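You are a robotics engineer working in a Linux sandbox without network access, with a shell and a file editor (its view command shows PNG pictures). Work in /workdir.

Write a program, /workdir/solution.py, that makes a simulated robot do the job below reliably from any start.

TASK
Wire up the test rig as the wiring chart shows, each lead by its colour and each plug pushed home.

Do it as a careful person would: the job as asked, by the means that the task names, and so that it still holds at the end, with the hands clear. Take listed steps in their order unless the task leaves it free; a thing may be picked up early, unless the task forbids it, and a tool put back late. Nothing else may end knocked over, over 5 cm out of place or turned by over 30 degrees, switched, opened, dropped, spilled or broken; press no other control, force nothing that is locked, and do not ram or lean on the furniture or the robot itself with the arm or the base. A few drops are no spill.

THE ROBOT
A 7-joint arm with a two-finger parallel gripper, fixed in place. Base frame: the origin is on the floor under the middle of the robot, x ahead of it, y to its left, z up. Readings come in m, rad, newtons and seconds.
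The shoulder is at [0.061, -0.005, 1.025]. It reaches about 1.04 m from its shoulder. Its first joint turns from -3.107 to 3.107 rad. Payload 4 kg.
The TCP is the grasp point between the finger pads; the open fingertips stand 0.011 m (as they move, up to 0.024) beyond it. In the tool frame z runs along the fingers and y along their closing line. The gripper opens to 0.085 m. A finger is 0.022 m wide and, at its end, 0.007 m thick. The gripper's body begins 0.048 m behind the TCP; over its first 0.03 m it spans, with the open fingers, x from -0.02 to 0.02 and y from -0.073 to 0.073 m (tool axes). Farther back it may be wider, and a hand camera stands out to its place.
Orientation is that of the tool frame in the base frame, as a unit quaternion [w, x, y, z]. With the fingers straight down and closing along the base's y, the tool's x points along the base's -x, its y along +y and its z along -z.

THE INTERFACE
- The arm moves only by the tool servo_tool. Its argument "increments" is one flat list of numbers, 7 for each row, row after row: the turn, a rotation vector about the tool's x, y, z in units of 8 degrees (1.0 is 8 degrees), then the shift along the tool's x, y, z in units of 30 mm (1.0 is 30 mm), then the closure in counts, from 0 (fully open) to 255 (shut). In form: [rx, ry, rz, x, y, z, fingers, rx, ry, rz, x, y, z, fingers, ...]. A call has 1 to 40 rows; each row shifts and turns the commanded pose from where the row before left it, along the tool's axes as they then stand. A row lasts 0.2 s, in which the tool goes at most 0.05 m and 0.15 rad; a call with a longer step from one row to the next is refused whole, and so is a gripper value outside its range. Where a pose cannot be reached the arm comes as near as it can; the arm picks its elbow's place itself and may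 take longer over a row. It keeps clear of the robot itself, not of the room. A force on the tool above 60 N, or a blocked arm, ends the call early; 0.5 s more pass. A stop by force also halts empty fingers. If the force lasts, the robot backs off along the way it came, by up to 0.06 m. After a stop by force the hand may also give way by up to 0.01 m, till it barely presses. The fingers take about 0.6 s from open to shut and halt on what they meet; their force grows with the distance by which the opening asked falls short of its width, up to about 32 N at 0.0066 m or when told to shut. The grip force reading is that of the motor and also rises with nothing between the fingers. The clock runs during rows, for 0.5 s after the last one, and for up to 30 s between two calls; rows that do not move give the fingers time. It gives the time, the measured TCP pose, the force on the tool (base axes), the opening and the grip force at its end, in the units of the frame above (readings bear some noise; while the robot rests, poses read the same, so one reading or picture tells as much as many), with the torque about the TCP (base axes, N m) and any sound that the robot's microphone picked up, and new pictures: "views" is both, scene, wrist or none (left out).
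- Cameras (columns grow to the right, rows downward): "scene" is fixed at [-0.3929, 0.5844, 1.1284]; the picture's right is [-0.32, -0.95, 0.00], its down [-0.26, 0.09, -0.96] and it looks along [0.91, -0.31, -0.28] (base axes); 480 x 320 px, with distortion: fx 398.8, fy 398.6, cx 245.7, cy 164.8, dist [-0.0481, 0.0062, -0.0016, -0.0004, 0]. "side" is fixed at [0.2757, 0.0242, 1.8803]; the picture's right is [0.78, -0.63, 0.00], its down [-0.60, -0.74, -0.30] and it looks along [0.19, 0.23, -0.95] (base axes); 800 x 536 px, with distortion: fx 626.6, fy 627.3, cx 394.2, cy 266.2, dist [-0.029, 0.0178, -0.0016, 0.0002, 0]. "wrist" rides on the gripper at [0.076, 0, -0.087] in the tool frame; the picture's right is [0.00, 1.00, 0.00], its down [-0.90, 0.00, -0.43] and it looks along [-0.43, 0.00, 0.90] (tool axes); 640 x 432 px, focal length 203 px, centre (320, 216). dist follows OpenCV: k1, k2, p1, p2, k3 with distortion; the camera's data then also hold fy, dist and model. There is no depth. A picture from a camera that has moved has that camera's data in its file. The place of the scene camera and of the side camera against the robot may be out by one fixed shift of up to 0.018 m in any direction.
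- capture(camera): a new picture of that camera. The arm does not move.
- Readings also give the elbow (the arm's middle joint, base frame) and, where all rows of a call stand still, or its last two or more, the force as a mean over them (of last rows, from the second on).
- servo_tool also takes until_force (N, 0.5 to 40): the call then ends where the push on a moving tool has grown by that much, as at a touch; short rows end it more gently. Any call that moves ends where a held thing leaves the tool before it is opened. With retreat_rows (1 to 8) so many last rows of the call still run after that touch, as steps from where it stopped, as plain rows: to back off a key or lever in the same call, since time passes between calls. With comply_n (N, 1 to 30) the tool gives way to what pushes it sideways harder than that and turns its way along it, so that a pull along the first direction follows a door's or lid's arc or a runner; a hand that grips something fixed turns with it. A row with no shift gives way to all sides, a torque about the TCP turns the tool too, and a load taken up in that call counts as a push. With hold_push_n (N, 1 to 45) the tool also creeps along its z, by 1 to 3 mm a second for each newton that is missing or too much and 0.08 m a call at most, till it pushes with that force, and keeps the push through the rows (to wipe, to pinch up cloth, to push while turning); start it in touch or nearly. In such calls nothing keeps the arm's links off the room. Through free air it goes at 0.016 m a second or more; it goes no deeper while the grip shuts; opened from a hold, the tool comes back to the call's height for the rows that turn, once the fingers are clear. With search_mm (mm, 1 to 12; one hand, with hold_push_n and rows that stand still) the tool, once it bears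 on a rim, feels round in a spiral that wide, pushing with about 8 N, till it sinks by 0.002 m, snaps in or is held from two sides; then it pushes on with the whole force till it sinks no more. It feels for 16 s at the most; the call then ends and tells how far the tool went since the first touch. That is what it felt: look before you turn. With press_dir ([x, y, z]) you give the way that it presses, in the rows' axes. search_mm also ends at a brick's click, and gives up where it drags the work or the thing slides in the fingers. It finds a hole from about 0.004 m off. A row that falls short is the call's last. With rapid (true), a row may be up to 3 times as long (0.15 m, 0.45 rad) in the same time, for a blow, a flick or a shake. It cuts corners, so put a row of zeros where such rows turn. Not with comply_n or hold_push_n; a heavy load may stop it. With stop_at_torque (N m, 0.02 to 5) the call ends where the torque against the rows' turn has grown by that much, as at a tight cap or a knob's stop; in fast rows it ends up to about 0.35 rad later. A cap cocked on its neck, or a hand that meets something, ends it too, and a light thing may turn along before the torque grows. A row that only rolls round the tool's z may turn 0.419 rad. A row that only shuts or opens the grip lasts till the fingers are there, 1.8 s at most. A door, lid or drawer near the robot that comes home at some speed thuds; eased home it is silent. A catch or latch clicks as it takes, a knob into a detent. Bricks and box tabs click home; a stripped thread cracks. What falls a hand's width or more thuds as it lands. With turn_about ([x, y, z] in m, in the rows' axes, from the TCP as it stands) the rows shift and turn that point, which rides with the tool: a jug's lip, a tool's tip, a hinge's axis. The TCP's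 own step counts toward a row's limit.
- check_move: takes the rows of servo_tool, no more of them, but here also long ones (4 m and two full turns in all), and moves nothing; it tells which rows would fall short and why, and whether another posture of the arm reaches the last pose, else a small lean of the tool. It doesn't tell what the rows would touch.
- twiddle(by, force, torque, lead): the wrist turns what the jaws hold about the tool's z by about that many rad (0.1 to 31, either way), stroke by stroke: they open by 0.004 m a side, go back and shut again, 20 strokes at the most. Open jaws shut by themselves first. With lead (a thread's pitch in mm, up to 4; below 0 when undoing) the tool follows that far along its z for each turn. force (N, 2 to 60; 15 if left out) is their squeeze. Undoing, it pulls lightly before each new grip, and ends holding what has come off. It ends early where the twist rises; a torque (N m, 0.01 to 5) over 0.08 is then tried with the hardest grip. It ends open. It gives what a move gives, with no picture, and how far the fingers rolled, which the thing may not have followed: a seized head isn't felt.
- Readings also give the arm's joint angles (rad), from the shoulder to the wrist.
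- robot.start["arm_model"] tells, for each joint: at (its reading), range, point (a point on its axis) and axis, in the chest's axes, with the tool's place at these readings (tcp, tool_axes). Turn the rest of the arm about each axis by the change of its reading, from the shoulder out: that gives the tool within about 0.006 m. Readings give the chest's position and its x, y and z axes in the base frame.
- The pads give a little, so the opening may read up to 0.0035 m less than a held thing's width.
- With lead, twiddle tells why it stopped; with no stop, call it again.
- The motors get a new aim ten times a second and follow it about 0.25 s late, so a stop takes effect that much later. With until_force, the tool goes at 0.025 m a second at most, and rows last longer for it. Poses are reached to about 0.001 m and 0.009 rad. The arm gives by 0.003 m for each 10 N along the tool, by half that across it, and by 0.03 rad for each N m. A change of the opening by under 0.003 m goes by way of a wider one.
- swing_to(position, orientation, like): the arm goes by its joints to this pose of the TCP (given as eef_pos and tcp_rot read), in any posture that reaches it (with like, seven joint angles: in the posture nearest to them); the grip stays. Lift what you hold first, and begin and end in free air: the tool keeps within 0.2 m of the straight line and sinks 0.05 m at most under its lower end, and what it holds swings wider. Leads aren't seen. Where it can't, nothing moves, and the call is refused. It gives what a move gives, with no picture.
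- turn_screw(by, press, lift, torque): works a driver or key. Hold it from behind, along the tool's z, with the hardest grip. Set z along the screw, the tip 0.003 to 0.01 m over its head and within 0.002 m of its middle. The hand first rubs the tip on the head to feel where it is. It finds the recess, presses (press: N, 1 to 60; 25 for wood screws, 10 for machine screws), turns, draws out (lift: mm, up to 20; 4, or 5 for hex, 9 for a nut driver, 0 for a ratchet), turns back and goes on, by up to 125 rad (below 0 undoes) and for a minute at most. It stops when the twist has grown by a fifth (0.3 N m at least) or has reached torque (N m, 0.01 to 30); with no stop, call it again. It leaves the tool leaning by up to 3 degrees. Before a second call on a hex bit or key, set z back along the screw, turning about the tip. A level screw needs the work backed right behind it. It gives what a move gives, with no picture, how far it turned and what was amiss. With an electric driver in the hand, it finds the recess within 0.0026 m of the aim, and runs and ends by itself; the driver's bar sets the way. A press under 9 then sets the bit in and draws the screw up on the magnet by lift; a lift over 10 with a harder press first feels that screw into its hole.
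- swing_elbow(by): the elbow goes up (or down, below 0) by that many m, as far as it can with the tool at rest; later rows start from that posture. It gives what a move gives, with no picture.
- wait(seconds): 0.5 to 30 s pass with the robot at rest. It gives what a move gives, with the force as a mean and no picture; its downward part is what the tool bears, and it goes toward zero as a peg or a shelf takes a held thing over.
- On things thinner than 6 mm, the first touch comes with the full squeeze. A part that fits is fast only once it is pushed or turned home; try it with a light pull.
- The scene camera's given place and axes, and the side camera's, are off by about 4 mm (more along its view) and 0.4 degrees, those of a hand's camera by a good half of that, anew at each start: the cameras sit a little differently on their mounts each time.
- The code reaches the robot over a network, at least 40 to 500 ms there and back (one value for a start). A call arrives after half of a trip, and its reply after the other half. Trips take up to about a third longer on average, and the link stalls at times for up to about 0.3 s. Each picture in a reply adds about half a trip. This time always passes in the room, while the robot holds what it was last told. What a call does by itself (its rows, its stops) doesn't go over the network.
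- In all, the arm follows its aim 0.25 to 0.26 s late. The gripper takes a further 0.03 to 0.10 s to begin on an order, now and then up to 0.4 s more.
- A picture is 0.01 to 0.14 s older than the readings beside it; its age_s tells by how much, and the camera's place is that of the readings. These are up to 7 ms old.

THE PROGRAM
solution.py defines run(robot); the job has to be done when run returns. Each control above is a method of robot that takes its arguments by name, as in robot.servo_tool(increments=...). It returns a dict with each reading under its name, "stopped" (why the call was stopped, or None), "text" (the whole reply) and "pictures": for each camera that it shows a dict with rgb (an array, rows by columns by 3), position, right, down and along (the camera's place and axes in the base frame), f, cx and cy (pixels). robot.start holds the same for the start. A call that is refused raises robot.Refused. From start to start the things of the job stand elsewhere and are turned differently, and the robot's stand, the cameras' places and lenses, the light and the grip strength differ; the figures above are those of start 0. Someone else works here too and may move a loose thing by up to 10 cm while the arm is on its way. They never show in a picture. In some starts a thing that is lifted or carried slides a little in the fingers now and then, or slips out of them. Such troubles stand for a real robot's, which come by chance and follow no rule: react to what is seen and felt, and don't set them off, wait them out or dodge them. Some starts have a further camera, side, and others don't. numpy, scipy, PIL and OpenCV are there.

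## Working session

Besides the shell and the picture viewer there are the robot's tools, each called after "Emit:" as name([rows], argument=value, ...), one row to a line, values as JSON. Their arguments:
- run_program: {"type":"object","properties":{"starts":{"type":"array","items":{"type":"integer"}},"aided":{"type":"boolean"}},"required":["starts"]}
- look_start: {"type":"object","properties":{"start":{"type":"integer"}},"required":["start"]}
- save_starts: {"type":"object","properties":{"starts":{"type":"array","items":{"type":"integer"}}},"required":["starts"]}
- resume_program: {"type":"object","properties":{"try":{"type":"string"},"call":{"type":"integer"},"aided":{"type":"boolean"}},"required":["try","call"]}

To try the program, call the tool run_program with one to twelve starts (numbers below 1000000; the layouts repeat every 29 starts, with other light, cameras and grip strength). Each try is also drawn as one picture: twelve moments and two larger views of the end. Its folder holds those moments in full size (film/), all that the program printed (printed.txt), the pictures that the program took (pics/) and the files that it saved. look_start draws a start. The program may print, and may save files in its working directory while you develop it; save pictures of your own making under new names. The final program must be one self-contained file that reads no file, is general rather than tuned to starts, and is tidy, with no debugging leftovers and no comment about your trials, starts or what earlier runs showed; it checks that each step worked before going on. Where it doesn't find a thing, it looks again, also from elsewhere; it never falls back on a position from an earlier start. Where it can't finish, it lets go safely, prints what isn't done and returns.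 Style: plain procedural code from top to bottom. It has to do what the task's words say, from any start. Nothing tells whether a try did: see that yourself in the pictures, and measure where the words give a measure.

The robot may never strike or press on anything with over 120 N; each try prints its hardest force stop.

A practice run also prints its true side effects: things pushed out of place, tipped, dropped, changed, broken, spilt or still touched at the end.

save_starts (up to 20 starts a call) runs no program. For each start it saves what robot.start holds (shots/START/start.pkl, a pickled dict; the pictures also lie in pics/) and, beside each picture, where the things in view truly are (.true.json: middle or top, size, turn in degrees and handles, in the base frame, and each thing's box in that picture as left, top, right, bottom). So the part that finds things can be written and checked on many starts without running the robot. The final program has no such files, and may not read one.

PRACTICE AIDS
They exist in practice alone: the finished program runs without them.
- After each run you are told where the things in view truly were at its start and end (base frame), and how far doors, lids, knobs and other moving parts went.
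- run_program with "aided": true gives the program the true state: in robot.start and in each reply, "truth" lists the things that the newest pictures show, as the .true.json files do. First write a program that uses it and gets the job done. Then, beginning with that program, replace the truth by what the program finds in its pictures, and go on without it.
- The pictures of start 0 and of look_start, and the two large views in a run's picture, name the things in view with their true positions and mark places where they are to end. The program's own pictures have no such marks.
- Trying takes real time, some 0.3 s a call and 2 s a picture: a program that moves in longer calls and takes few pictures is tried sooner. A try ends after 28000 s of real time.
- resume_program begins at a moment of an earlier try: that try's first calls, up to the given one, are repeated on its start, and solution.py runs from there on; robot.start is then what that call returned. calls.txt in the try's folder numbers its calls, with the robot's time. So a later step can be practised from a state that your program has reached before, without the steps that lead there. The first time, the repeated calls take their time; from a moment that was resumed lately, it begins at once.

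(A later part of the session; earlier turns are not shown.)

```bash
cd /workdir && sed -n 330,720p dev/main.py
```

```text
        options = {"until_force": until_force, "views": views if first + 40 >= len(rows) else None}
        reply = servo(rows[first:first + 40], **{name: value for name, value in options.items() if value})
        if reply["stopped"]:
            break
    place, axes = tool_pose()
    state["yaw"] = min(poses, key=lambda pose: np.linalg.norm(pose[0] - place) + np.abs(pose[1] - axes).max())[2]
    if reply["stopped"] and not until_force:
        raise Trouble(reply["stopped"])
    return reply


def settle(pose, within=0.0007):
    """Correct the arm's place until it stands at the pose."""
    for _ in range(3):
        place, axes = tool_pose()
        if np.linalg.norm(place - pose[0]) < within and np.abs(axes - pose[1]).max() < 0.008:
            return
        move(pose, rest=1)
    if np.linalg.norm(tool_pose()[0] - pose[0]) > 0.004:
        raise Trouble("the arm does not reach its place")


def shifted(pose, shift):
    return pose[0] + shift, pose[1], pose[2]


def set_grip(grip, rest=2, **options):
    state["grip"] = grip
    return servo(still(rest), **options)


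def newest_picture():
    """The hand camera's picture, placed by the tool's readings so that an offset in them cancels."""
    reply = state["reply"]
    place, axes = base_pose(reply)
    tool = {name: reply[name] for name in ("eef_pos", "tcp_rot", "opening")}
    return {**reply["pictures"]["wrist"], "position": place + axes @ state["camera"], "tool": tool}


def look_from(*poses, rest=2):
    move(*poses, rest=rest, views="wrist")
    return newest_picture()


def camera_pose(place, yaw, tilt):
    """The pose of the tool that puts the hand camera at this place."""
    axes = plug_axes(yaw) @ lean(tilt)
    return np.array(place) - axes @ state["camera"], axes, yaw


def swing_home():
    """Bring the arm over the bench, elbow up and all its joints in mid range."""
    place, axes, yaw = camera_pose((0.0, -0.12, 0.42), 0.0, 15 * DEG)
    swing(place, axes)
    return place, axes, yaw


def swing(place, axes):
    """Go by the joints to a pose that faces the rig, in the posture with the elbow straight up."""
    to_base = turn_z(state["rig"][3])
    position = to_base @ place + state["rig"][:3]
    x, y, z, w = Rotation.from_matrix(to_base @ axes).as_quat()
    bearing = float(np.arctan2(position[1], position[0] - state["base_shoulder"][0]))
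    roll = float(wrap(state["rig"][3] + np.pi / 2 - bearing))
    state["reply"] = state["robot"].swing_to(position=position.tolist(), orientation=[w, x, y, z],
                                             like=[bearing, 0.2, 0.0, 1.9, 0.0, 0.9, roll])
    state["yaw"] = 0.0


# ---------------------------------------------------------------- finding the rig

def device_shares(view):
    colours = view["rgb"].astype(np.float32)
    bright = colours[colours.min(-1) > 70]
    colours = colours / (np.median(bright, 0) if len(bright) else 128)
    return {name: (paint_share(colours, name) > 0.7).astype(np.float32) for name in ("blue", "yellow", "green")}


def guess_rig(pictures):
    """The rough pose of the rig: where the blue, the yellow and the two green cases stand in a row."""
    step, low = 0.005, np.array([-0.3, -1.0, BENCH_HEIGHT + 0.065])
    grid = plane(low, RIGHT, AHEAD, (300, 400), step)
    views = [view_of(picture, np.zeros(4)) for picture in pictures]
    shares = [device_shares(view) for view in views]
    seen = {name: cv2.GaussianBlur(sum(sample(share[name], project(view, grid))
                                       for view, share in zip(views, shares)), (0, 0), 4) for name in shares[0]}
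    best = (0.0, None)
    for yaw in np.arange(-190, 10, 1.5) * DEG:
        score = 0
        for left, right, _, name in DEVICES:
            if name:
                x, y, _ = turn_z(yaw) @ ((left + right) / 2, 0.025, 0) / step
                score = score + np.sqrt(cv2.warpAffine(seen[name], np.array([[1, 0, -x], [0, 1, -y]]), (300, 400)))
        if score.max() > best[0]:
            x, y, _ = grid.reshape(-1, 3)[score.argmax()]
            best = (score.max(), np.array([x, y, BENCH_HEIGHT, yaw]))
    return best


def match_cases(picture):
    """Slide and turn the rig till its coloured cases match their colours; gives how well they do."""
    shares = device_shares(view_of(picture))

    def overlap(rig):
        view, total = view_of(picture, rig), 0.0
        for name, share in shares.items():
            cases = [device[:3] for device in DEVICES if device[3] == name]
            depth = 0.025 if name == "green" else 0.062
            tops = silhouette(view, [corners((left, 0, top), (right, depth, top)) for left, right, top in cases])
            solids = [corners((left, 0, 0.012), (right, 0.066, top)) for left, right, top in cases]
            around = silhouette(view, solids, 8) & ~silhouette(view, solids)
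            total += (share[tops].sum() - share[around].sum()) / max(tops.sum(), 200)
        return total / len(shares)

    rig = state["rig"]
    best = overlap(rig)
    for step in (0.03, 0.015, 0.008, 0.004, 0.002):
        for _ in range(6):
            tries = [rig + np.array([x, y, 0, 2.5 * yaw]) * step
                     for x, y, yaw in itertools.product((-1, 0, 1), repeat=3)]
            scores = [overlap(pose) for pose in tries]
            if max(scores) <= best:
                break
            best, rig = max(scores), tries[int(np.argmax(scores))]
    set_rig(rig)
    return best


def find_socket(view, socket, reach):
    """The pixel of a socket's dark hole in its pale rim, within reach of where it is expected."""
    step, plug = 0.00025, PLUG[LEAD_AT[socket]]
    half = (np.array(plug[3:]) + 0.001) / 2
    x, z = np.meshgrid(*(np.arange(-count, count + 1) * step for count in ((half + 0.0035) / step).astype(int)))
    outside = np.hypot(x, z) - half[0] if plug is BARREL else np.maximum(abs(x) - half[0], abs(z) - half[1])
    hole = 1 / (1 + np.exp(outside / 0.0003))
    rim = 1 / (1 + np.exp((outside - 0.001) / 0.0003)) - hole
    hole = (hole - hole.mean()) / np.linalg.norm(hole - hole.mean())
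    rim = rim - rim.mean() - hole * (hole * rim).sum()
    rim /= np.linalg.norm(rim)

    margin = int(reach / step)
    size = np.array(hole.shape[::-1]) + 2 * margin
    origin = socket_place(socket) + (UP * (size[1] - 1) - RIGHT * (size[0] - 1)) * step / 2
    face = sample(view["rgb"], project(view, plane(origin, RIGHT, -UP, size, step)), cv2.INTER_CUBIC)
    face = face.astype(np.float32).mean(-1)
    face -= face.mean()

    def match(image, pattern):
        return cv2.matchTemplate(image, pattern.astype(np.float32), cv2.TM_CCORR)

    ones = np.ones_like(hole)
    spread = match(face * face, ones) - match(face, ones) ** 2 / ones.size + 4 * ones.size
    score = (np.minimum(match(face, hole), 0) ** 2 + np.maximum(match(face, rim), 0) ** 2) / spread
    row, column = np.unravel_index(score.argmax(), score.shape)
    if score.max() < 0.55 or min(row, column) == 0 or max(row, column) == 2 * margin:
        return None
    down, right = [(before - after) / 2 / (before + after - 2 * peak) for before, peak, after
                   in (score[row - 1:row + 2, column], score[row, column - 1:column + 2])]
    return project(view, socket_place(socket) + (RIGHT * (column + right - margin) - UP * (row + down - margin)) * step)


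def fit_rig(pictures, reach):
    """Fit the rig's pose, the sockets' places and the camera's mount; gives the sockets that agree."""
    sightings = []
    for index, picture in enumerate(pictures):
        view = view_of(picture)
        shown = (~hand_mask(view, 12)).astype(np.float32)
        shown[:15], shown[-15:], shown[:, :15], shown[:, -15:] = 0, 0, 0, 0
        for socket in range(len(SOCKETS)):
            pixels = project(view, socket_place(socket) + np.array([0 * UP, RIGHT, UP]) * 0.001)
            if sample(shown, pixels[None]).min() > 0.5 and np.linalg.svd(pixels[1:] - pixels[0])[1][1] > 0.4:
                pixel = find_socket(view, socket, reach)
                if pixel is not None:
                    sightings.append((index, socket, pixel))
    if len(sightings) < 15:
        return []
    nominal = np.array([x for _, x in SOCKETS])

    def misses(guess):
        views = [view_of(picture, guess[:4], guess[4:10]) for picture in pictures]
        found = [project(views[index], (nominal[socket] + guess[10 + socket], 0, SOCKET_HEIGHT)) - pixel
                 for index, socket, pixel in sightings]
        return np.concatenate([*found, guess[4:7] * 100, guess[7:10] * 60, guess[10:] * 400])

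    fit = least_squares(misses, np.r_[state["rig"], state["mount"], np.zeros(len(SOCKETS))],
                        loss="cauchy", f_scale=0.3 + reach * 100, x_scale=0.001)
    set_rig(fit.x[:4])
    state["mount"], state["socket_x"] = fit.x[4:10], nominal + fit.x[10:]
    errors = np.linalg.norm(fit.fun[:2 * len(sightings)].reshape(-1, 2), axis=1)
    return [socket for (_, socket, _), error in zip(sightings, errors) if error < 1.2]


def survey_rig():
    """Find the rig, first roughly from afar, then by its sockets from many sides."""
    robot = state["robot"]
    pictures = list(robot.start["pictures"].values())
    for bearing in (0.0, 0.7, -0.7, None):
        score, rig = guess_rig(pictures)
        if score > 2:
            set_rig(rig)
            home = swing_home()
            pictures.append(look_from(home))
            if match_cases(pictures[-1]) > 0.35:
                break
        if bearing is None:
            raise Trouble("the rig was not found")
        set_rig((0.55 * np.cos(bearing), 0.55 * np.sin(bearing), BENCH_HEIGHT, bearing - np.pi / 2))
        pictures = [look_from(swing_home()), robot.capture(camera="scene")["pictures"]["scene"]]

    faces = []
    for back in (0.115, 0.135, 0.10):
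        for x, yaw, tilt in ((-0.13, 75, 15), (-0.22, 45, 25), (-0.30, 0, 40), (-0.27, -55, 25), (-0.12, -85, 15),
                             (0.04, -85, 15), (0.20, -55, 30), (0.29, 0, 45), (0.27, 45, 25), (0.14, 80, 10)):
            for lean_by in (tilt, tilt - 12, tilt + 12, tilt - 24):
                pose = (np.array([x, -back, 0.085]), plug_axes(yaw * DEG) @ lean(lean_by * DEG), yaw * DEG)
                if within_reach(*pose):
                    faces.append(look_from(pose, rest=3))
                    break
        fit_rig(faces, 0.010)
        fit_rig(faces, 0.004)
        agreed = fit_rig(faces, 0.002)
        if len(agreed) >= 22 and len(set(agreed)) >= 11:
            return
    raise Trouble("the sockets were not found")


# ---------------------------------------------------------------- finding plugs

def bench_map(views, layer, height):
    """A layer of the views as a map of the bench, taken from the view that looks down most steeply."""
    size = np.round((MAP_HIGH - MAP_LOW) / MAP_STEP).astype(int)
    grid = plane(np.r_[MAP_LOW, height], RIGHT, AHEAD, size, MAP_STEP).astype(np.float32)
    layers, nearest = {}, np.full(grid.shape[:2], np.inf)
    for view in views:
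        pixels = project(view, grid)
        distance = np.linalg.norm(grid - view["place"].astype(np.float32), axis=-1)
        better = (sample((~view["hidden"]).astype(np.float32), pixels) > 0.99) & (distance < nearest)
        nearest[better] = distance[better]
        for name, image in layer(view).items():
            layers[name] = np.where(better, sample(image.astype(np.float32), pixels), layers.get(name, np.float32(0)))
    return layers, np.isfinite(nearest)


def on_map(image, points):
    """The values of a map of the bench at an array of points."""
    pixels = (points[..., :2] - MAP_LOW) / MAP_STEP
    return sample(image, pixels.reshape(-1, pixels.shape[-2], 2)).reshape(points.shape[:-1])


def spot_plugs(share):
    """Likely plugs in a map of one colour, best first: a block with a cord at one end only."""
    blurred = cv2.GaussianBlur(share, (0, 0), 4.5)
    peaks = np.argwhere((blurred > 0.6) & (blurred >= cv2.dilate(blurred, np.ones((21, 21)))) & (
        cv2.blur(share, (45, 45)) < 0.6))
    zones = [(1.0, [(x, y) for x in range(-12, 13, 4) for y in (-5, 0, 5)]),
             (0.5, [(x, 0) for x in range(-33, -17, 3)]),
             (-0.7, [(x, y) for x in range(-12, 13, 6) for y in (-16, 16)]),
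             (-0.5, [(x, y) for x in (22, 26, 30, 34) for y in (-4, 0, 4)]),
             (-0.5, [(x, y) for x in (-23, -28) for y in (-9, 9)])]
    pattern = np.array([(x, y, 0) for _, zone in zones for x, y in zone]) / 1000
    weights = np.array([weight / len(zone) for weight, zone in zones for _ in zone])
    yaws = np.arange(-180, 180, 5) * DEG
    turned = np.array([pattern @ plug_axes(yaw).T for yaw in yaws])
    shifts = np.array(list(itertools.product(range(-8, 9, 2), range(-8, 9, 2), [0]))) / 1000
    soft, found = cv2.GaussianBlur(share, (0, 0), 1.2), []
    for row, column in peaks[np.argsort(-blurred[tuple(peaks.T)])][:40]:
        places = np.r_[MAP_LOW + np.array([column, row]) * MAP_STEP, 0.007] + shifts
        scores = on_map(soft, places[:, None, None] + turned) @ weights
        place, yaw = np.unravel_index(scores.argmax(), scores.shape)
        found.append({"place": places[place], "axes": plug_axes(yaws[yaw]), "score": scores.max()})
    kept = []
    for plug in sorted(found, key=lambda plug: -plug["score"]):
        if plug["score"] > 0.7 and all(np.linalg.norm(plug["place"] - other["place"]) > 0.016 for other in kept):
            kept.append(plug)
    return kept


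def outline_distance(view, solid, pixels):
    """How far pixels lie outside the outline of a convex solid; below zero inside it."""
    points = project(view, solid)
    hull = points[cv2.convexHull(points.astype(np.float32), returnPoints=False).ravel()]
    edges = np.roll(hull, -1, 0) - hull
    x, y = pixels[:, :1] - hull[:, 0], pixels[:, 1:] - hull[:, 1]
    along = np.clip((x * edges[:, 0] + y * edges[:, 1]) / ((edges ** 2).sum(1) + 1e-9), 0, 1)
    distance = np.hypot(x - along * edges[:, 0], y - along * edges[:, 1]).min(1)
    return np.where((edges[:, 0] * y - edges[:, 1] * x >= 0).all(1), -distance, distance)


def plug_solids(colour, plug, inset=0.0):
    """A plug's body (less an inset all round), boot and tip."""
    width, height, tip, tip_width, tip_height = PLUG[colour]
    half = np.array([HALF_BODY, width / 2, height / 2]) - inset
    boot = np.array([(x, radius * np.cos(angle), radius * np.sin(angle)) for angle in np.arange(8) * np.pi / 4
                     for x, radius in ((-HALF_BODY, 0.0038), (-HALF_BODY - 0.010, 0.0026))])
    metal = corners((HALF_BODY, -tip_width / 2, -tip_height / 2), (HALF_BODY + tip, tip_width / 2, tip_height / 2))
    return [plug["place"] + solid @ plug["axes"].T for solid in (corners(-half, half), boot, metal)]


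def black_share(values, inside):
    """Tell a black plug from its shadow by the levels inside and around its outline."""
    if min(inside.sum(), (~inside).sum()) < 20:
        return np.zeros_like(values)
    around = np.percentile(values[~inside], 40)
    plug = min(np.percentile(values[inside], 60), 0.8 * around)
    return np.clip(0.5 + 1.5 * ((plug + around) / 2 - values) / (around - plug + 1), 0, 1)


def fit_plug(views, colour, plug, slack, ignore="hidden"):
    """Fit a plug's outline to its colour in the views.

    slack is how far it may be off along and about its own axes (mm and degrees). The result's
    misfit is the share of its outline's area that disagrees with the pictures.
    """
    def moved(guess):
        return {"place": plug["place"] + plug["axes"] @ guess[:3] / 1000,
                "axes": plug["axes"] @ Rotation.from_rotvec(guess[3:6] * DEG).as_matrix()}

    def drawn(view, pixels, guess, blur):
        body, boot, metal = plug_solids(colour, moved(guess), 0.0017)
        scale = view["f"] / max((plug["place"] - view["place"]) @ view["axes"][:, 2], 0.02)
        outside = np.minimum(outline_distance(view, body, pixels) - 0.0017 * scale,
                             outline_distance(view, boot, pixels))
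        if (view["place"] - plug["place"]) @ plug["axes"][:, 0] > HALF_BODY:
            outside = np.maximum(outside, -outline_distance(view, metal, pixels))
        return 0.5 - 0.5 * np.tanh((outside - guess[6]) / blur)

    def misses(guess, patches, blur):
        return np.concatenate([2 * (drawn(view, pixels, guess, blur) - seen) for view, pixels, seen in patches]
                              + [guess / np.r_[slack, 0.15]])

    guess = np.zeros(7)
    for grow, blur in ((7, 1.6), (4, 0.9)):
        patches = []
        for view in views:
            others = np.max([share for name, share in view["share"].items() if name not in (colour, "black")], 0)
            mask = silhouette(view, plug_solids(colour, moved(guess))[:1], grow) & ~view[ignore] & (others < 0.4)
            pixels = np.argwhere(mask)[:, ::-1].astype(float)
            seen = view["share"][colour][mask]
            if colour == "black" and len(pixels):
                seen = black_share(view["rgb"][mask].mean(-1), drawn(view, pixels, guess, 0.9) > 0.5)
            patches.append((view, pixels, seen))
        guess = least_squares(misses, guess, args=(patches, blur), loss="soft_l1", diff_step=None,
                              max_nfev=12, x_scale=np.r_[np.minimum(slack, 3), 0.2]).x
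    models = np.concatenate([drawn(view, pixels, guess, 0.9) for view, pixels, _ in patches])
    seen = np.concatenate([seen for _, _, seen in patches])
    misfit = (np.abs(models - seen) > 0.6).sum() / models.sum() if models.sum() > 60 else 1.0
    return {**moved(guess), "misfit": misfit, "shift": guess[:6]}


def cord_ridge(share):
    return np.clip((cv2.GaussianBlur(share, (0, 0), 1.3) - cv2.GaussianBlur(share, (0, 0), 5)) / 0.25, 0, 1)


def trace_cord(ridge, start, yaw, length=CORD_LENGTH):
    """Follow a cord over a map; each row of the result is x, y, yaw and how well it shows there."""
    paths, turns = np.array([[[start[0], start[1], yaw, 1.0]]]), np.arange(-3, 4) * 8 * DEG
    for _ in range(int(length / CORD_STEP)):
        yaws = (paths[:, -1, 2:3] + turns).ravel()
        paths = np.repeat(paths, len(turns), 0)
        places = paths[:, -1, :2] + CORD_STEP * np.c_[-np.sin(yaws), np.cos(yaws)]
        paths = np.concatenate([paths, np.c_[places, yaws, on_map(ridge, places)][:, None]], 1)
        paths = paths[np.argsort((np.diff(paths[..., 2]) ** 2).sum(1) - paths[..., 3].sum(1))]
        _, distinct = np.unique(np.round(paths[:, -1, :3] / (0.002, 0.002, 0.25)), axis=0, return_index=True)
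        paths = paths[np.sort(distinct)[:70]]
    return paths[0]


def loose_plugs(colour, share):
    """The plugs of a lead that lie on the bench, each with the course of its cord."""
    ridge, plugs = cord_ridge(share), []
    if colour == "black":
        share = np.maximum(share, 0.8 * cv2.morphologyEx(share, cv2.MORPH_CLOSE, disc(6)))
    for plug in spot_plugs(share)[:8]:
        along = plug["axes"][:, 0]
        cord = trace_cord(ridge, plug["place"] - along * 0.025, yaw_of(-along))
        beyond = trace_cord(ridge, plug["place"] + along * 0.022, yaw_of(along), 0.05)
        merit = plug["score"] + cord[:30, 3].mean() - 0.6 * max(beyond[1:, 3].mean() - 0.4, 0)
        doubts = sum(np.linalg.norm(plug["place"] - place) < 0.012 for place in state["doubted"])
        plugs.append({**plug, "colour": colour, "cord": cord, "merit": merit - 0.15 * doubts})
    wanted = sum(socket not in state["seated"] for socket in CHART[colour])
    return sorted((plug for plug in plugs if plug["merit"] > 1.55), key=lambda plug: -plug["merit"])[:wanted]


def survey_bench(wander):
    """Look down on the bench, from places that vary by wander; gives the views."""
    shift = state["dice"].uniform(-1, 1, 3) * (0.05, 0.03, 0.03) * wander
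    places = [np.array([x, -0.12, 0.31]) + shift for x in (-0.27, 0.0, 0.27)]
    if tool_pose()[0][0] > 0:
        places.reverse()
    views = []
    for place in places:
```

```bash
cd /workdir && sed -n 720,1200p dev/main.py; cat dev/rec.py dev/build.sh dev/rl.py dev/fin.py dev/ed.py
```

```text
    for place in places:
        poses = [camera_pose(place * (narrow, 1, 1), 0.0, 8 * DEG) for narrow in (1.0, 0.85, 0.7, 0.5)]
        pose = next((pose for pose in poses if within_reach(*pose)), poses[-1])
        views.append(read_bench(look_from(*route(pose))))
    if abs(state["reply"]["joint angles"][2]) > 0.5:
        swing(*pose[:2])
    return views


def clutter_maps(views, colour, plug):
    """Maps of what lies in the fingers' way: the other cords, and bulky things but for this plug."""
    def layer(view):
        own = silhouette(view, plug_solids(colour, plug), 3) if plug else np.zeros_like(view["hand"])
        painted = {name: view["share"][name] > 0.5 for name in CHART if name != "black"}
        near_paint = cv2.dilate(np.max(list(painted.values()), 0).astype(np.uint8), disc(2)) > 0
        leads = {**painted, "black": (view["value"] < 0.6) & ~near_paint}
        others = np.max([mask for name, mask in leads.items() if name != colour], 0)
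        return {"others": others, "all": others | (leads[colour] & ~own)}

    maps, _ = bench_map(views, layer, 0.004)
    floor = cv2.dilate(cv2.morphologyEx(maps["all"], cv2.MORPH_OPEN, disc(16)), disc(2))
    bulky = cv2.morphologyEx(maps["all"], cv2.MORPH_OPEN, disc(5))
    return {"cords": maps["others"] * (1 - floor), "bulky": bulky * (1 - floor)}


# ---------------------------------------------------------------- choosing a grip

def plug_hold(plug):
    """A plug as a thing to grip. Its yaw is counted so that turning it to 0 lays the cord in a U."""
    left, right = CHART[plug["colour"]]
    anchor = next((socket for socket in (left, right) if socket in state["seated"]), None)
    far_end = plug["cord"][-1, :2] if anchor is None else socket_place(anchor)[:2]
    chord = plug["place"][:2] - far_end
    socket = (left if chord[0] < 0 else right) if anchor is None else left + right - anchor
    outward = (90 if socket == left else -90) * DEG
    chord_yaw = outward + wrap(yaw_of(chord) - outward)
    return {**plug, "socket": socket, "anchor": anchor, "size": PLUG[plug["colour"]][:2], "tow": 0.0,
            "yaw": chord_yaw + wrap(yaw_of(plug["axes"][:, 0]) - chord_yaw)}


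def cord_holds(lead, cord):
    """Places to grip a cord, given from its loose end on, so as to tow that end out."""
    return [{**lead, "place": np.array([x, y, CORD_WIDTH / 2]), "axes": plug_axes(yaw), "yaw": wrap(yaw),
             "size": (CORD_WIDTH, CORD_WIDTH), "tow": 0.025 + index * CORD_STEP, "end": cord[0, :2]}
            for index, (x, y, yaw, shown) in enumerate(cord[:30])
            if index % 3 == 2 and shown > 0.6 and (lead["anchor"] is None or y < -0.09 or abs(
                x - socket_place(lead["anchor"])[0]) > 0.06)]


@functools.cache
def grip_styles(on_cord):
    """Ways to grip with their cost, cheapest first. Only a direct one lets a plug go into its socket."""
    styles = []
    for flip, tilt, roll, swivel, back, gap, lift in itertools.product(
            (0, 180), (24, 18, 30, 13, 36, 0, 46), (0,) if on_cord else (0, -9, 9, -17, 17),
            (0, -10, 10, -20, 20, -33, 33, -46, 46), (0,) if on_cord else (0, 4, 10, -8), (7, 4), (1.5, 5.5)):
        if lift > 2 and (on_cord or roll) or roll and abs(swivel) > 20:
            continue
        direct = not (on_cord or flip or roll) and abs(swivel) <= 20 and 13 <= tilt <= 36 and 0 <= back <= 4
        cost = (abs(tilt - (24 if direct else 10)) / 14 + abs(roll) / 4 + abs(swivel) / 10 + abs(back) / 5
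                + (7 - gap) / 4 + (lift - 1.5) / 2 + (0 if direct else 7) + (4 if on_cord else 0))
        styles.append({"cost": cost, "direct": direct, "flip": flip * DEG, "tilt": tilt * DEG, "roll": roll * DEG,
                       "swivel": swivel * DEG, "back": back / 1000, "gap": gap / 1000, "lift": lift / 1000})
    return sorted(styles, key=lambda style: style["cost"])


def grip_pose(hold, style):
    """The tool's pose and opening for a style of grip."""
    width, height = hold["size"]
    yaw = hold["yaw"] + style["swivel"] - np.copysign(style["flip"], hold["yaw"])
    pitch = np.arcsin(hold["axes"][2, 0]) * np.cos(yaw - hold["yaw"])
    frame = plug_axes(yaw, pitch, style["roll"])
    axes = frame @ lean(style["tilt"])
    opening = round(width / np.cos(style["swivel"]) + 2 * style["gap"] + 0.020 * abs(np.tan(style["swivel"])), 3)
    ahead = 0.011 if hold["tow"] else HALF_BODY - 0.0045 - style["back"] - 0.011 * np.cos(style["tilt"])
    place = hold["place"] + frame[:, 0] * ahead - axes[:, 2] * finger_reach(width)[1]
    lowest = min((place + hand_points(span) @ axes.T)[:, 2].min() for span in (opening, width))
    bottom = max(hold["place"][2] - height / 2, 0) + (0.0005 if hold["tow"] else style["lift"])
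    return (place + frame[:, 2] * (bottom - lowest) / frame[2, 2], axes, yaw), opening


def clutter_cost(hold, pose, opening, clutter):
    """How much lies where the fingers come down and close."""
    across, beside = np.meshgrid(np.arange(-0.013, 0.0121, 0.002), np.arange(0, opening / 2 + 0.0095, 0.0015))
    ends = np.stack([across, beside, np.full_like(across, finger_reach(opening)[1])], -1)
    ends = pose[0] + np.vstack([ends, ends * (1, -1, 1)]) @ pose[1].T
    on_top = np.vstack([beside, beside]) < hold["size"][0] / 2 - 0.001
    weight = np.where(on_top, 1.5, np.where(ends[..., 2] < 0.0052, 1.0, 0.12))
    return (weight * on_map(clutter["cords"], ends) + ~on_top * on_map(clutter["bulky"], ends)).sum() / 2


def socket_pose(socket, held, out):
    """The tool's pose that holds a plug this far out from its seat."""
    seat = seated_plug(socket)
    axes = seat["axes"] @ held["axes"].T
    return seat["place"] - AHEAD * out - axes @ held["place"], axes, 0.0


def plan_grip(holds, clutter, direct_only=False):
    """The cheapest grip on any of the holds that is within reach and clear of the rig; else None."""
    best = None
    for hold in holds:
        failed, setbacks = state["failed_grips"][hold["colour"]], state["setbacks"][hold["colour"]]
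        for style in grip_styles(hold["tow"] > 0):
            cost = style["cost"] + hold["tow"] * 40
            if best and cost >= best["cost"]:
                break
            if direct_only and not style["direct"]:
                continue
            pose, opening = grip_pose(hold, style)
            if not (within_reach(*pose) and within_reach(*shifted(pose, UP * 0.06))):
                continue
            axes = plug_axes(0.0) @ lean(style["tilt"])
            if style["direct"] and not all(within_reach(socket_place(hold["socket"]) + (0, -out, 0.015), axes, 0.0)
                                           for out in (0.02, 0.06)):
                continue
            clearance = rig_clearance(pose[0] + hand_points(opening) @ pose[1].T)
            if clearance < 0.0015:
                continue
            cost += max(0.005 - clearance, 0) * 500 + clutter_cost(hold, pose, opening, clutter)
            cost += 3 * failed.count(grip_kind(hold, style)) + state["dice"].random() * min(setbacks / 2, 2)
            if not best or cost < best["cost"]:
                best = {**style, "cost": cost, "hold": hold, "pose": pose, "opening": opening}
    return best


def grip_kind(hold, style):
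    return hold["socket"], round(hold["tow"] / 0.04), style["direct"], bool(style["roll"]), bool(style["flip"])


def plan_lead(colour, plugs, views, share):
    """The best next grip on a lead: on a plug if it can be had, else on the cord."""
    plans = []
    for plug in plugs:
        hold = plug_hold(plug)
        plan = plan_grip([hold] + cord_holds(hold, plug["cord"]), clutter_maps(views, colour, plug))
        if plan:
            slack = 0.3 - np.linalg.norm(plug["cord"][-1, :2] - socket_place(hold["socket"])[:2])
            plans.append({**plan, "plug": plug, "cost": plan["cost"] + 15 * max(slack, 0) * (len(plugs) > 1)})
    anchors = [socket for socket in CHART[colour] if socket in state["seated"]]
    if anchors and not plugs:
        seat = seated_plug(anchors[0])["place"]
        camera = min((view["place"] for view in views), key=lambda place: abs(place[0] - seat[0]))
        boot = camera + (seat - AHEAD * 0.025 - camera) * camera[2] / (camera[2] - seat[2])
        cord = trace_cord(cord_ridge(share), boot, np.pi)
        cord = cord[:np.argmax(np.cumsum(cord[:, 3] - 0.5)) + 1][::-1]
        lead = {"colour": colour, "anchor": anchors[0], "socket": sum(CHART[colour]) - anchors[0]}
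        plan = plan_grip(cord_holds(lead, cord), clutter_maps(views, colour, None))
        plans += [{**plan, "plug": None}] if plan else []
    return min(plans, key=lambda plan: plan["cost"], default=None)


def plan_next(views):
    """The next grip: a begun lead comes first, then the one nearest the rig, where loops will lie."""
    shares, _ = bench_map(views, lambda view: view["share"], 0.008)
    plugs = {colour: loose_plugs(colour, shares[colour])
             for colour, sockets in CHART.items() if not state["seated"].issuperset(sockets)}

    def urgency(colour):
        begun = any(socket in state["seated"] for socket in CHART[colour])
        nearness = np.mean([plug["place"][1] for plug in plugs[colour]] or [-0.3])
        return 0.5 * begun + 0.3 * (colour == state["last"]) + nearness - 0.12 * state["setbacks"][colour]

    for colour in sorted(plugs, key=urgency, reverse=True):
        plan = plan_lead(colour, plugs[colour], views, shares[colour])
        if plan:
            state["last"] = colour
            return plan
    return None


# ---------------------------------------------------------------- picking up and putting down

def look_closely(plan):
    """Look at the plug from two near places and plan the grip anew; the hand ends just above it."""
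    hold, colour = plan["hold"], plan["hold"]["colour"]
    state["grip"] = grip_for(plan["opening"] + 0.008)
    above = shifted(plan["pose"], UP * HOVER)
    beside = [shifted(above, UP * 0.06 + side * plan["pose"][1][:, 1] * (1, 1, 0)) for side in (-0.055, 0.055, 0)]
    beside = [pose for pose in beside if within_reach(*pose) and
              rig_clearance(pose[0] + hand_points(0.04) @ pose[1].T) > 0.008] or [shifted(above, UP * 0.06)]
    views = [read_bench(look_from(*route(shifted(beside[0], UP * 0.04)), beside[0]))]
    if hold["tow"]:
        ridge = cord_ridge(bench_map(views, lambda view: {"cord": view["share"][colour]}, 0.003)[0]["cord"])
        beside_cord = hold["place"] + np.arange(-0.012, 0.0121, 0.001)[:, None] * hold["axes"][:, 1]
        shown = cv2.GaussianBlur(on_map(ridge, beside_cord)[None], (0, 0), 1.5)[0]
        if shown.max() < 0.4:
            raise Trouble("the cord is no longer there")
        hold = {**hold, "place": beside_cord[shown.argmax()]}
    else:
        share = bench_map(views, lambda view: {"plug": view["share"][colour]}, 0.008)[0]["plug"]
        if on_map(cv2.blur(share, (9, 9)), hold["place"][None])[0] < 0.3:
            state["doubted"].append(hold["place"])
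            raise Trouble("the plug is no longer there")
        views.append(read_bench(look_from(shifted(above, UP * 0.05), above)))
        hold = plug_hold({**hold, **measure_plug(views, hold)})
    clutter = clutter_maps(views, colour, plan["plug"] if hold["tow"] else hold)
    fresh = plan_grip([hold], clutter)
    if not fresh:
        raise Trouble("no grip was found")
    return fresh


def measure_plug(views, plug):
    """The pose of a plug on the bench; it is taken to lie flat unless it plainly does not."""
    colour = plug["colour"]
    width, height = PLUG[colour][:2]
    flat = {"place": np.r_[plug["place"][:2], height / 2], "axes": plug_axes(yaw_of(plug["axes"][:, 0]))}
    flat = fit_plug(views, colour, flat, (10, 10, 0.05, 0.1, 0.1, 20))
    flat = fit_plug(views, colour, flat, (3, 3, 0.05, 0.1, 0.1, 5))
    free = fit_plug(views, colour, flat, (3, 3, 5, 5, 10, 5))
    pitch = np.arcsin(free["axes"][2, 0])
    raised = free["place"][2] > max(width, height) / 2 + 0.0015 and free["misfit"] < flat["misfit"]
    note("measure", colour, flat["place"], flat["misfit"], "free", free["shift"], free["misfit"], "raised", raised)
    best = {**free, "axes": plug_axes(yaw_of(free["axes"][:, 0]), pitch)} if raised else flat
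    if best["misfit"] > 0.35:
        state["doubted"].append(plug["place"])
        raise Trouble("what lies there is not the plug")
    return {"place": best["place"], "axes": best["axes"]}


def take_hold(plan):
    """Come down, shut the fingers and check their width; gives the held thing's pose in the tool frame."""
    hold, pose = plan["hold"], plan["pose"]
    state["grip"] = grip_for(plan["opening"])
    above = shifted(pose, UP * HOVER)
    if abs(pose[2] - state["yaw"]) > 25 * DEG:
        move(shifted(present_pose(), UP * 0.07))
        move(*route(shifted(above, UP * 0.07)))
    move(above, stride=0.02, rest=2)
    settle(above, 0.001)
    move(shifted(pose, UP * 0.004), stride=0.004, until_force=6)
    if tool_pose()[0][2] > pose[0][2] + 0.0075:
        raise Trouble("the fingers came down on something")
    if move(pose, stride=0.0015, until_force=4, rest=1)["stopped"]:
        move(shifted(present_pose(), UP * 0.0007), rest=1)
    reply = set_grip(SHUT, 4)
    place, axes = tool_pose()
    note("grip", hold["colour"], "opening", reply["opening"], "off", (place - pose[0]) * 1000, "force", tool_force())
    width, height = hold["size"]
    slop = 0.0045 if plan["roll"] else 0.0015
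    if not (0.0008 if hold["tow"] else height - 0.0015) < reply["opening"] < width + slop:
        raise Trouble("the fingers did not close on the lead alone")
    along = hold["axes"][:, 0] - axes[:, 1] * (hold["axes"][:, 0] @ axes[:, 1])
    along /= np.linalg.norm(along)
    left = axes[:, 1] * np.sign(axes[:, 1] @ hold["axes"][:, 1])
    return {"place": axes.T @ (hold["place"] - place) * (1, 0, 1),
            "axes": axes.T @ np.stack([along, left, np.cross(along, left)], 1)}


def carry(*poses):
    """Move a held lead, gently enough to stop at a snag."""
    opening = state["reply"]["opening"]
    reply = move(*poses, stride=0.02, twist=0.1, until_force=SNAG)
    if reply["opening"] < 0.6 * opening:
        raise Trouble("the lead slipped out of the fingers")
    if reply["stopped"]:
        raise Trouble("the lead is caught: " + reply["stopped"])


def lift_clear(held):
    """Lift what is held to the carrying height, and away from the rig."""
    place, axes, yaw = present_pose()
    _, y, z = place + axes @ held["place"]
    raised = (place + UP * (CARRY_HEIGHT - z), axes, yaw)
    carry(shifted(present_pose(), UP * 0.012 - AHEAD * 0.003 * (y > -0.06)),
          shifted(raised, AHEAD * min(-0.075 - y, 0)))


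def free_spots(hold, clutter):
    """Places and turns for the held part of a lead, the nearest and least crowded first."""
    crowd = cv2.GaussianBlur(np.maximum(clutter["cords"], clutter["bulky"]), (0, 0), 13)
    end = hold.get("end", hold["place"][:2])
    wanted = 0.0 if hold["tow"] else np.clip(hold["yaw"], -60 * DEG, 60 * DEG) - hold["yaw"]
    spots = []
< truncated lines 276-297 >
...tools.product(free_spots(hold, clutter), state["dice"].permutation([-1, 1])):
        turned = turn_z(turn) @ axes
        laid = Rotation.from_rotvec(turned @ held["axes"][:, 0] * side * roll).as_matrix() @ turned
        place = spot + UP * (0.003 if roll else 0.001) - laid @ held["place"]
        points = place + hand_points(plan["opening"]) @ laid.T
        pose = (place + UP * max(0.0015 - points[:, 2].min(), 0), laid, yaw + turn)
        if not within_reach(*pose) or rig_clearance(points) < 0.01:
            continue
        then = {**hold, "place": spot, "axes": plug_axes(hold["yaw"] + turn), "yaw": hold["yaw"] + turn}
        regrip = None if hold["tow"] else plan_grip([then], clutter, direct_only=True)
        poses.append((regrip["cost"] if regrip else 99, len(poses), pose))
        if hold["tow"] or poses[-1][0] < 3 or len(poses) > 150:
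            break
    if not poses:
        raise Trouble("there is no free place for the lead")
    return min(poses)[2]


def lay_down(plan, held, clutter, roll=0.0):
    """Put the held part of a lead on a free place; with roll, tip a plug over onto its broad side."""
    pose = free_pose(plan, held, clutter, roll)
    lift_clear(held)
    carry(*route(shifted(pose, UP * (CARRY_HEIGHT - 0.01))), shifted(pose, UP * 0.008))
    move(pose, stride=0.002, until_force=3)
    set_grip(grip_for(plan["opening"]), 3)
    place, axes, yaw = present_pose()
    move((place - axes[:, 2] * 0.03, axes, yaw), stride=0.008)
    move(shifted(present_pose(), UP * 0.1))
    state["failed_grips"][plan["hold"]["colour"]].clear()


def let_go():
    """Set down whatever is held, right where it is, and raise the hand."""
    if state["grip"] == SHUT and state["reply"]["opening"] > 0.001:
        place, axes, yaw = present_pose()
        clear = (place + AHEAD * min(-0.085 - place[1], 0), axes, yaw)
        lowest = (place + hand_points(0.03) @ axes.T)[:, 2].min()
        if lowest < 0.012 or not move(clear, stride=0.004, until_force=15)["stopped"]:
            move(shifted(present_pose(), UP * min(0.002 - lowest, 0)), stride=0.004, until_force=5)
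    set_grip(grip_for(max(state["reply"]["opening"], 0.014) + 0.010), 3)
    move(shifted(present_pose(), UP * max(0.17 - tool_pose()[0][2], 0.01)), stride=0.02, until_force=30)


# ---------------------------------------------------------------- plugging in

def see_held(colour, held):
    """The held plug's pose in the tool frame, by the newest picture; None where it has slid too far."""
    view = read_bench(newest_picture())
    place, axes = tool_pose()
    cases = silhouette(view, [corners(*block) for block in rig_blocks()[:2 + len(DEVICES)]], 1)
    view["hidden"] = cases | (hand_mask(view, 2) & (colour == "black"))
    fit = {"place": place + axes @ held["place"], "axes": axes @ held["axes"]}
    for _ in range(2):
        fit = fit_plug([view], colour, fit, (5, 1, 0.02, 0.1, 0.1, 1))
    seen = {"place": axes.T @ (fit["place"] - place), "axes": axes.T @ fit["axes"]}
    slid = (seen["place"] - held["place"]) @ held["axes"]
    note("held", colour, slid * 1000, fit["misfit"])
    return seen if fit["misfit"] < 0.25 and -0.004 < slid[0] < 0.008 else None


def still_out(held):
    """How far the held plug's body stands off the face of the rig."""
    place, axes = tool_pose()
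    return -(place + axes @ held["place"])[1] - HALF_BODY


def push_home(held, search):
    """Feel the held plug into its socket, try it with a light pull and push it home; gives whether it is."""
    reply = servo(still(5), hold_push_n=PUSH, search_mm=search, press_dir=(tool_pose()[1].T @ AHEAD).tolist())
    note("push", reply["stopped"], reply.get("the tool went since the first touch"), "heard", reply.get("heard"), "out", still_out(held) * 1000, tool_force())
    if still_out(held) > 0.006:
        return False
    for _ in range(2):
        move(shifted(present_pose(), AHEAD * 0.010), stride=0.001, until_force=PUSH - 5)
        depth = still_out(held)
        note("firm", depth * 1000, state["reply"].get("heard"), tool_force())
        servo(still(1))
        if depth < 0.003 and move(shifted(present_pose(), -AHEAD * 0.005), stride=0.0004, until_force=PULL)["stopped"]:
            note("pulled", still_out(held) * 1000, tool_force())
            if still_out(held) < depth + 0.0015:
                move(shifted(present_pose(), AHEAD * 0.005), stride=0.001, until_force=PULL * 2)
                note("home", still_out(held) * 1000, tool_force())
                return True
    return False


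def leave_seated(socket):
    state["seated"].add(socket)
    set_grip(grip_for(PLUG[LEAD_AT[socket]][0] + 0.011), 3)
    move(shifted(present_pose(), UP * 0.03 - AHEAD * 0.004), shifted(present_pose(), UP * 0.11 - AHEAD * 0.03),
         stride=0.02)
    print(f"the {LEAD_AT[socket]} plug is in {SOCKETS[socket][0]}")


def plug_in(plan, held):
    """Carry a held plug to its socket and push it home; gives whether it went."""
    colour, socket = plan["hold"]["colour"], plan["hold"]["socket"]
    tip = PLUG[colour][2]
    lift_clear(held)
    before = socket_pose(socket, held, tip + 0.022)
    carry(*route(shifted(before, UP * (CARRY_HEIGHT - SOCKET_HEIGHT) - AHEAD * 0.012)), before)
    for search in (3, 7):
        move(before, stride=0.01, rest=2, views="wrist")
        seen = see_held(colour, held)
        if not seen:
            return False
        move(socket_pose(socket, seen, tip + 0.005), stride=0.006, rest=1)
        settle(socket_pose(socket, seen, tip + 0.002), 0.0006)
        if push_home(seen, search):
            leave_seated(socket)
            return True
        move(shifted(present_pose(), -AHEAD * max(tip + 0.008 - still_out(seen), 0)), stride=0.002)
    return False


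def work_on(plan, views):
    """Grip as planned, then plug in or, where the grip does not allow it, lay the lead out better."""
    colour = plan["hold"]["colour"]
    clutter = clutter_maps(views, colour, plan["plug"])
    plan = look_closely(plan)
    state["failed_grips"][colour].append(grip_kind(plan["hold"], plan))
    note("plan", colour, plan["hold"]["socket"], plan["hold"]["place"], "yaw", round(plan["hold"]["yaw"] / DEG), "tow", plan["hold"]["tow"],
         *[f"{k} {round(plan[k] / DEG)}" for k in ("flip", "tilt", "roll", "swivel") if plan[k]], *[f"{k} {plan[k] * 1000}" for k in ("back", "gap", "lift")], "cost", plan["cost"], "DIRECT" if plan["direct"] else "STAGE")
    held = take_hold(plan)
    width, height = plan["hold"]["size"]
    on_edge = width > height and not plan["roll"] and state["reply"]["opening"] < (width + height) / 2
    if on_edge or not plan["direct"]:
        note("lay down", "on edge" * on_edge)
        lay_down(plan, held, clutter, 55 * DEG * on_edge)
    elif not plug_in(plan, held):
        print(f"the {colour} plug did not go in; taking a new grip")
        state["setbacks"][colour] += 1
        lay_down(plan, held, clutter)


def check_seats():
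    """Look along the row of plugs; gives how far each stands out of its socket, or None where it is gone."""
    views = []
    for x in np.linspace(-0.32, 0.32, 7) * (-1 if tool_pose()[0][0] > 0 else 1):
        poses = [camera_pose((x, -0.055, 0.20), 0.0, tilt * DEG) for tilt in (20, 30, 10)]
        views.append(read_bench(look_from(*route(next((pose for pose in poses if within_reach(*pose)), poses[0])))))
        cases = [corners(*block) for block in rig_blocks()[:2 + len(DEVICES)]]
        views[-1]["hidden"] = views[-1]["hand"] | silhouette(views[-1], cases, 1)
    gaps = {}
    for socket in sorted(state["seated"]):
        fit = seated_plug(socket)
        nearest = sorted(views, key=lambda view: abs(view["place"][0] - fit["place"][0]))[:2]
        for _ in range(2):
            fit = fit_plug(nearest, LEAD_AT[socket], fit, (5, 0.3, 0.3, 0.1, 0.1, 0.1))
        gaps[socket] = -fit["place"][1] - HALF_BODY if fit["misfit"] < 0.4 else None
        note("seat", socket, (-fit["place"][1] - HALF_BODY) * 1000, fit["misfit"])
    return gaps


def run(robot):
    place, axes = base_pose(robot.start)
    state.update(robot=robot, reply=robot.start, grip=0, yaw=0.0, mount=np.zeros(6), grey=np.full(3, 128.0),
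                 camera=axes.T @ (robot.start["pictures"]["wrist"]["position"] - place),
                 base_shoulder=np.array(robot.start["chest position"]) + RIGHT * robot.start["arm_model"]["point"][0][0],
                 socket_x=np.array([x for _, x in SOCKETS]), seated=set(), doubted=[], last=None,
                 failed_grips={colour: [] for colour in CHART}, setbacks=dict.fromkeys(CHART, 0),
                 dice=np.random.default_rng(1))
    survey_rig()
    note("rig", state["rig"], state["shoulder"])
    move(shifted(present_pose(), UP * 0.1))
    wander = 0
    for _ in range(22):
        if len(state["seated"]) == len(SOCKETS):
            break
        views = survey_bench(wander)
        plan = plan_next(views)
        wander = 0 if plan else 1
        if plan:
            try:
                work_on(plan, views)
            except (Trouble, robot.Refused) as trouble:
                print(f"{plan['hold']['colour']} lead: {trouble}")
                state["setbacks"][plan["hold"]["colour"]] += 1
                let_go()
                wander = 1
    check_seats()
    survey_bench(0)
    print("seated", sorted(state["seated"]))


# ---- development recorder
import pickle as _pickle, time as _time, traceback as _tb
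_run = run
np.set_printoptions(precision=3, suppress=True, linewidth=200)
_notes = []
def note(*a):
    f = lambda x: round(float(x), 4) if isinstance(x, (float, np.floating)) else {k: f(v) for k, v in x.items()} if isinstance(x, dict) else x
    _notes.append(" ".join(["#%d t=%.0f" % (len(state["log"]) - 1, state["reply"]["time"])] + [str(f(x)) for x in a]))
_print = print
def print(*a):
    note("PRINT", *a)
    if "is in" not in str(a[0]): _print(str(" ".join(map(str, a)))[:110])
class _Rec:
    def __init__(self, robot):
        self._r = robot; self.start = robot.start; self.Refused = robot.Refused; self.log = [("start", {}, self._pack(robot.start), {})]
    def _pack(self, r):
        r = dict(r)
        r["pictures"] = {c: {**p, "rgb": cv2.imencode(".png", p["rgb"])[1]} for c, p in (r.get("pictures") or {}).items()}
        return r
    def __getattr__(self, name):
        def call(**kw):
            snap = {k: _pickle.loads(_pickle.dumps(state.get(k))) for k in ("rig", "mount", "socket_x", "seated", "yaw", "grey", "grip", "failed_grips", "setbacks", "doubted", "last", "camera")}
            import sys
            f = sys._getframe(1); names = []
            while f and f.f_code.co_name != "run": names.append(f.f_code.co_name); f = f.f_back
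            snap["where"] = names[::-1]
            try: r = getattr(self._r, name)(**kw)
            except self.Refused as e:
                self.log.append((name, kw, {"refused": str(e)}, snap)); raise
            self.log.append((name, kw, self._pack(r), snap))
            return r
        return call
def run(robot):
    rec = _Rec(robot); t = _time.time(); c = _time.process_time()
    state["log"] = rec.log
    try: _run(rec)
    finally:
        _pickle.dump(rec.log, open("rec.pkl", "wb"))
        open("notes.txt", "w").write("\n".join(_notes) + "\n")
        print("real %.0f s, cpu %.0f s" % (_time.time() - t, _time.process_time() - c))
#!/bin/sh
cd /workdir
if [ "$1" = dbg ]; then cat dev/main.py dev/rec.py > solution.py; else python3 dev/strip.py > solution.py; fi
python3 -m py_compile solution.py
import pickle,cv2,numpy as np,sys
import main as M
from main import *
np.set_printoptions(precision=3,suppress=True,linewidth=170)
def load(run):
    L=pickle.load(open(f'/workdir/runs/{run}/rec.pkl','rb'))
    return L
def pic(L,i,cam='wrist'):
    r=L[i][2];p=dict(r['pictures'][cam]);p['rgb']=cv2.imdecode(p['rgb'],cv2.IMREAD_COLOR)
    if cam=='wrist' and i>0: p['tool']={k:r[k] for k in("eef_pos","tcp_rot","opening")}
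    if 'tool' in p and L[i][3].get('camera') is not None:
        a,b=base_pose(r);p['position']=a+b@L[i][3]['camera']
    return p
def restore(L,i):
    s=L[0][2]
    state.update(failed_grips={c:[] for c in CHART},setbacks=dict.fromkeys(CHART,0),camera=np.array([.076,0,-.087]),doubted=[],last=None,dice=np.random.default_rng(1),reply=s,grip=0,yaw=0.,mount=np.zeros(6),seated=set(),socket_x=np.array([x for _,x in SOCKETS]),grey=np.full(3,128.),base_shoulder=np.array(s["chest position"])+(s['arm_model']["point"][0][0],0,0))
    for k,v in L[i][3].items():
        if v is not None and k!='where': state[k]=v
    if 'rig' in state:set_rig(state['rig'])
    if 'eef_pos' in L[i][2]: state['reply']=L[i][2]
def pics(L): return [i for i,l in enumerate(L) if i>0 and 'wrist' in l[2].get('pictures',{})]
def save(name,im): cv2.imwrite('/workdir/v/'+name,np.ascontiguousarray(im[...,::-1]) if im.ndim==3 else im)
def edge(im,mask,col):
    m=mask.astype('u1');im[(m>0)&(cv2.erode(m,np.ones((3,3)))==0)]=col

M.note=lambda *a:print(*a)
def show(p):
    if p is None: return None
    h=p['hold'];return (h['colour'],h['socket'],h['place'].round(3),round(h['yaw']/DEG),round(h['tow'],3),{k:round(p[k]/DEG) for k in("flip","tilt","roll","swivel")},{k:round(float(p[k]),4) for k in("back","gap","lift","direct","cost")})
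from rl import *
def omap(L,idx,h=0.008):
    restore(L,idx[0]);state['seated']=set()
    views=[read_bench(pic(L,j)) for j in idx]
    for v in views: v['hidden']=v['hand']
    maps,seen=bench_map(views,lambda v:{k:v['rgb'][...,k] for k in range(3)},h)
    im=np.stack([maps[k] for k in range(3)],-1).astype('u1')
    return np.ascontiguousarray(im[::-1][90:440,200:1200])
def overviews(L):
    I=[j for j in pics(L) if 'survey_bench' in L[j][3]['where']]
    return [I[k:k+3] for k in range(0,len(I),3)]
if __name__=='__main__':
    tiles=[]
    for a in sys.argv[1:]:
        run,_,ks=a.partition(':');L=load(run);O=overviews(L)
        for k in (ks.split(',') if ks else ['-1']):
            k=int(k);o=O[k] if k<0 else [x for x in O if x[0]<=k][-1]
            im=cv2.resize(omap(L,o),None,fx=.8,fy=.8,interpolation=cv2.INTER_AREA)
            cv2.putText(im,f'{run} #{o[0]}',(2,272),0,.5,(255,255,255));tiles.append(im)
    if len(tiles)%2:tiles.append(tiles[0]*0)
    save('a.png',np.vstack([np.hstack(tiles[k:k+2]) for k in range(0,len(tiles),2)]))
import re
P='/workdir/dev/main.py'
class Ed:
    def __enter__(s): s.t=open(P).read(); return s
    def __exit__(s,e,*a):
        if e is None: open(P,'w').write(s.t)
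    def rep(s,a,b):
        assert s.t.count(a)==1,(s.t.count(a),a); s.t=s.t.replace(a,b)
    def span(s,name):
        m=re.search(r'^(@[^\n]*\n)?def '+name+r'\(.*?(?=^(?:def |@|# ---)|\Z)',s.t,re.S|re.M); assert m,name; return m
    def fn(s,name,new):
        m=s.span(name); s.t=s.t[:m.start()]+(new.strip('\n')+'\n\n\n' if new.strip() else '')+s.t[m.end():]; s.t=s.t.rstrip()+'\n'
    def after(s,name,new):
        m=s.span(name); s.t=s.t[:m.end()].rstrip()+'\n\n\n'+new.strip('\n')+'\n\n\n'+s.t[m.end():]; s.t=s.t.rstrip()+'\n'
```

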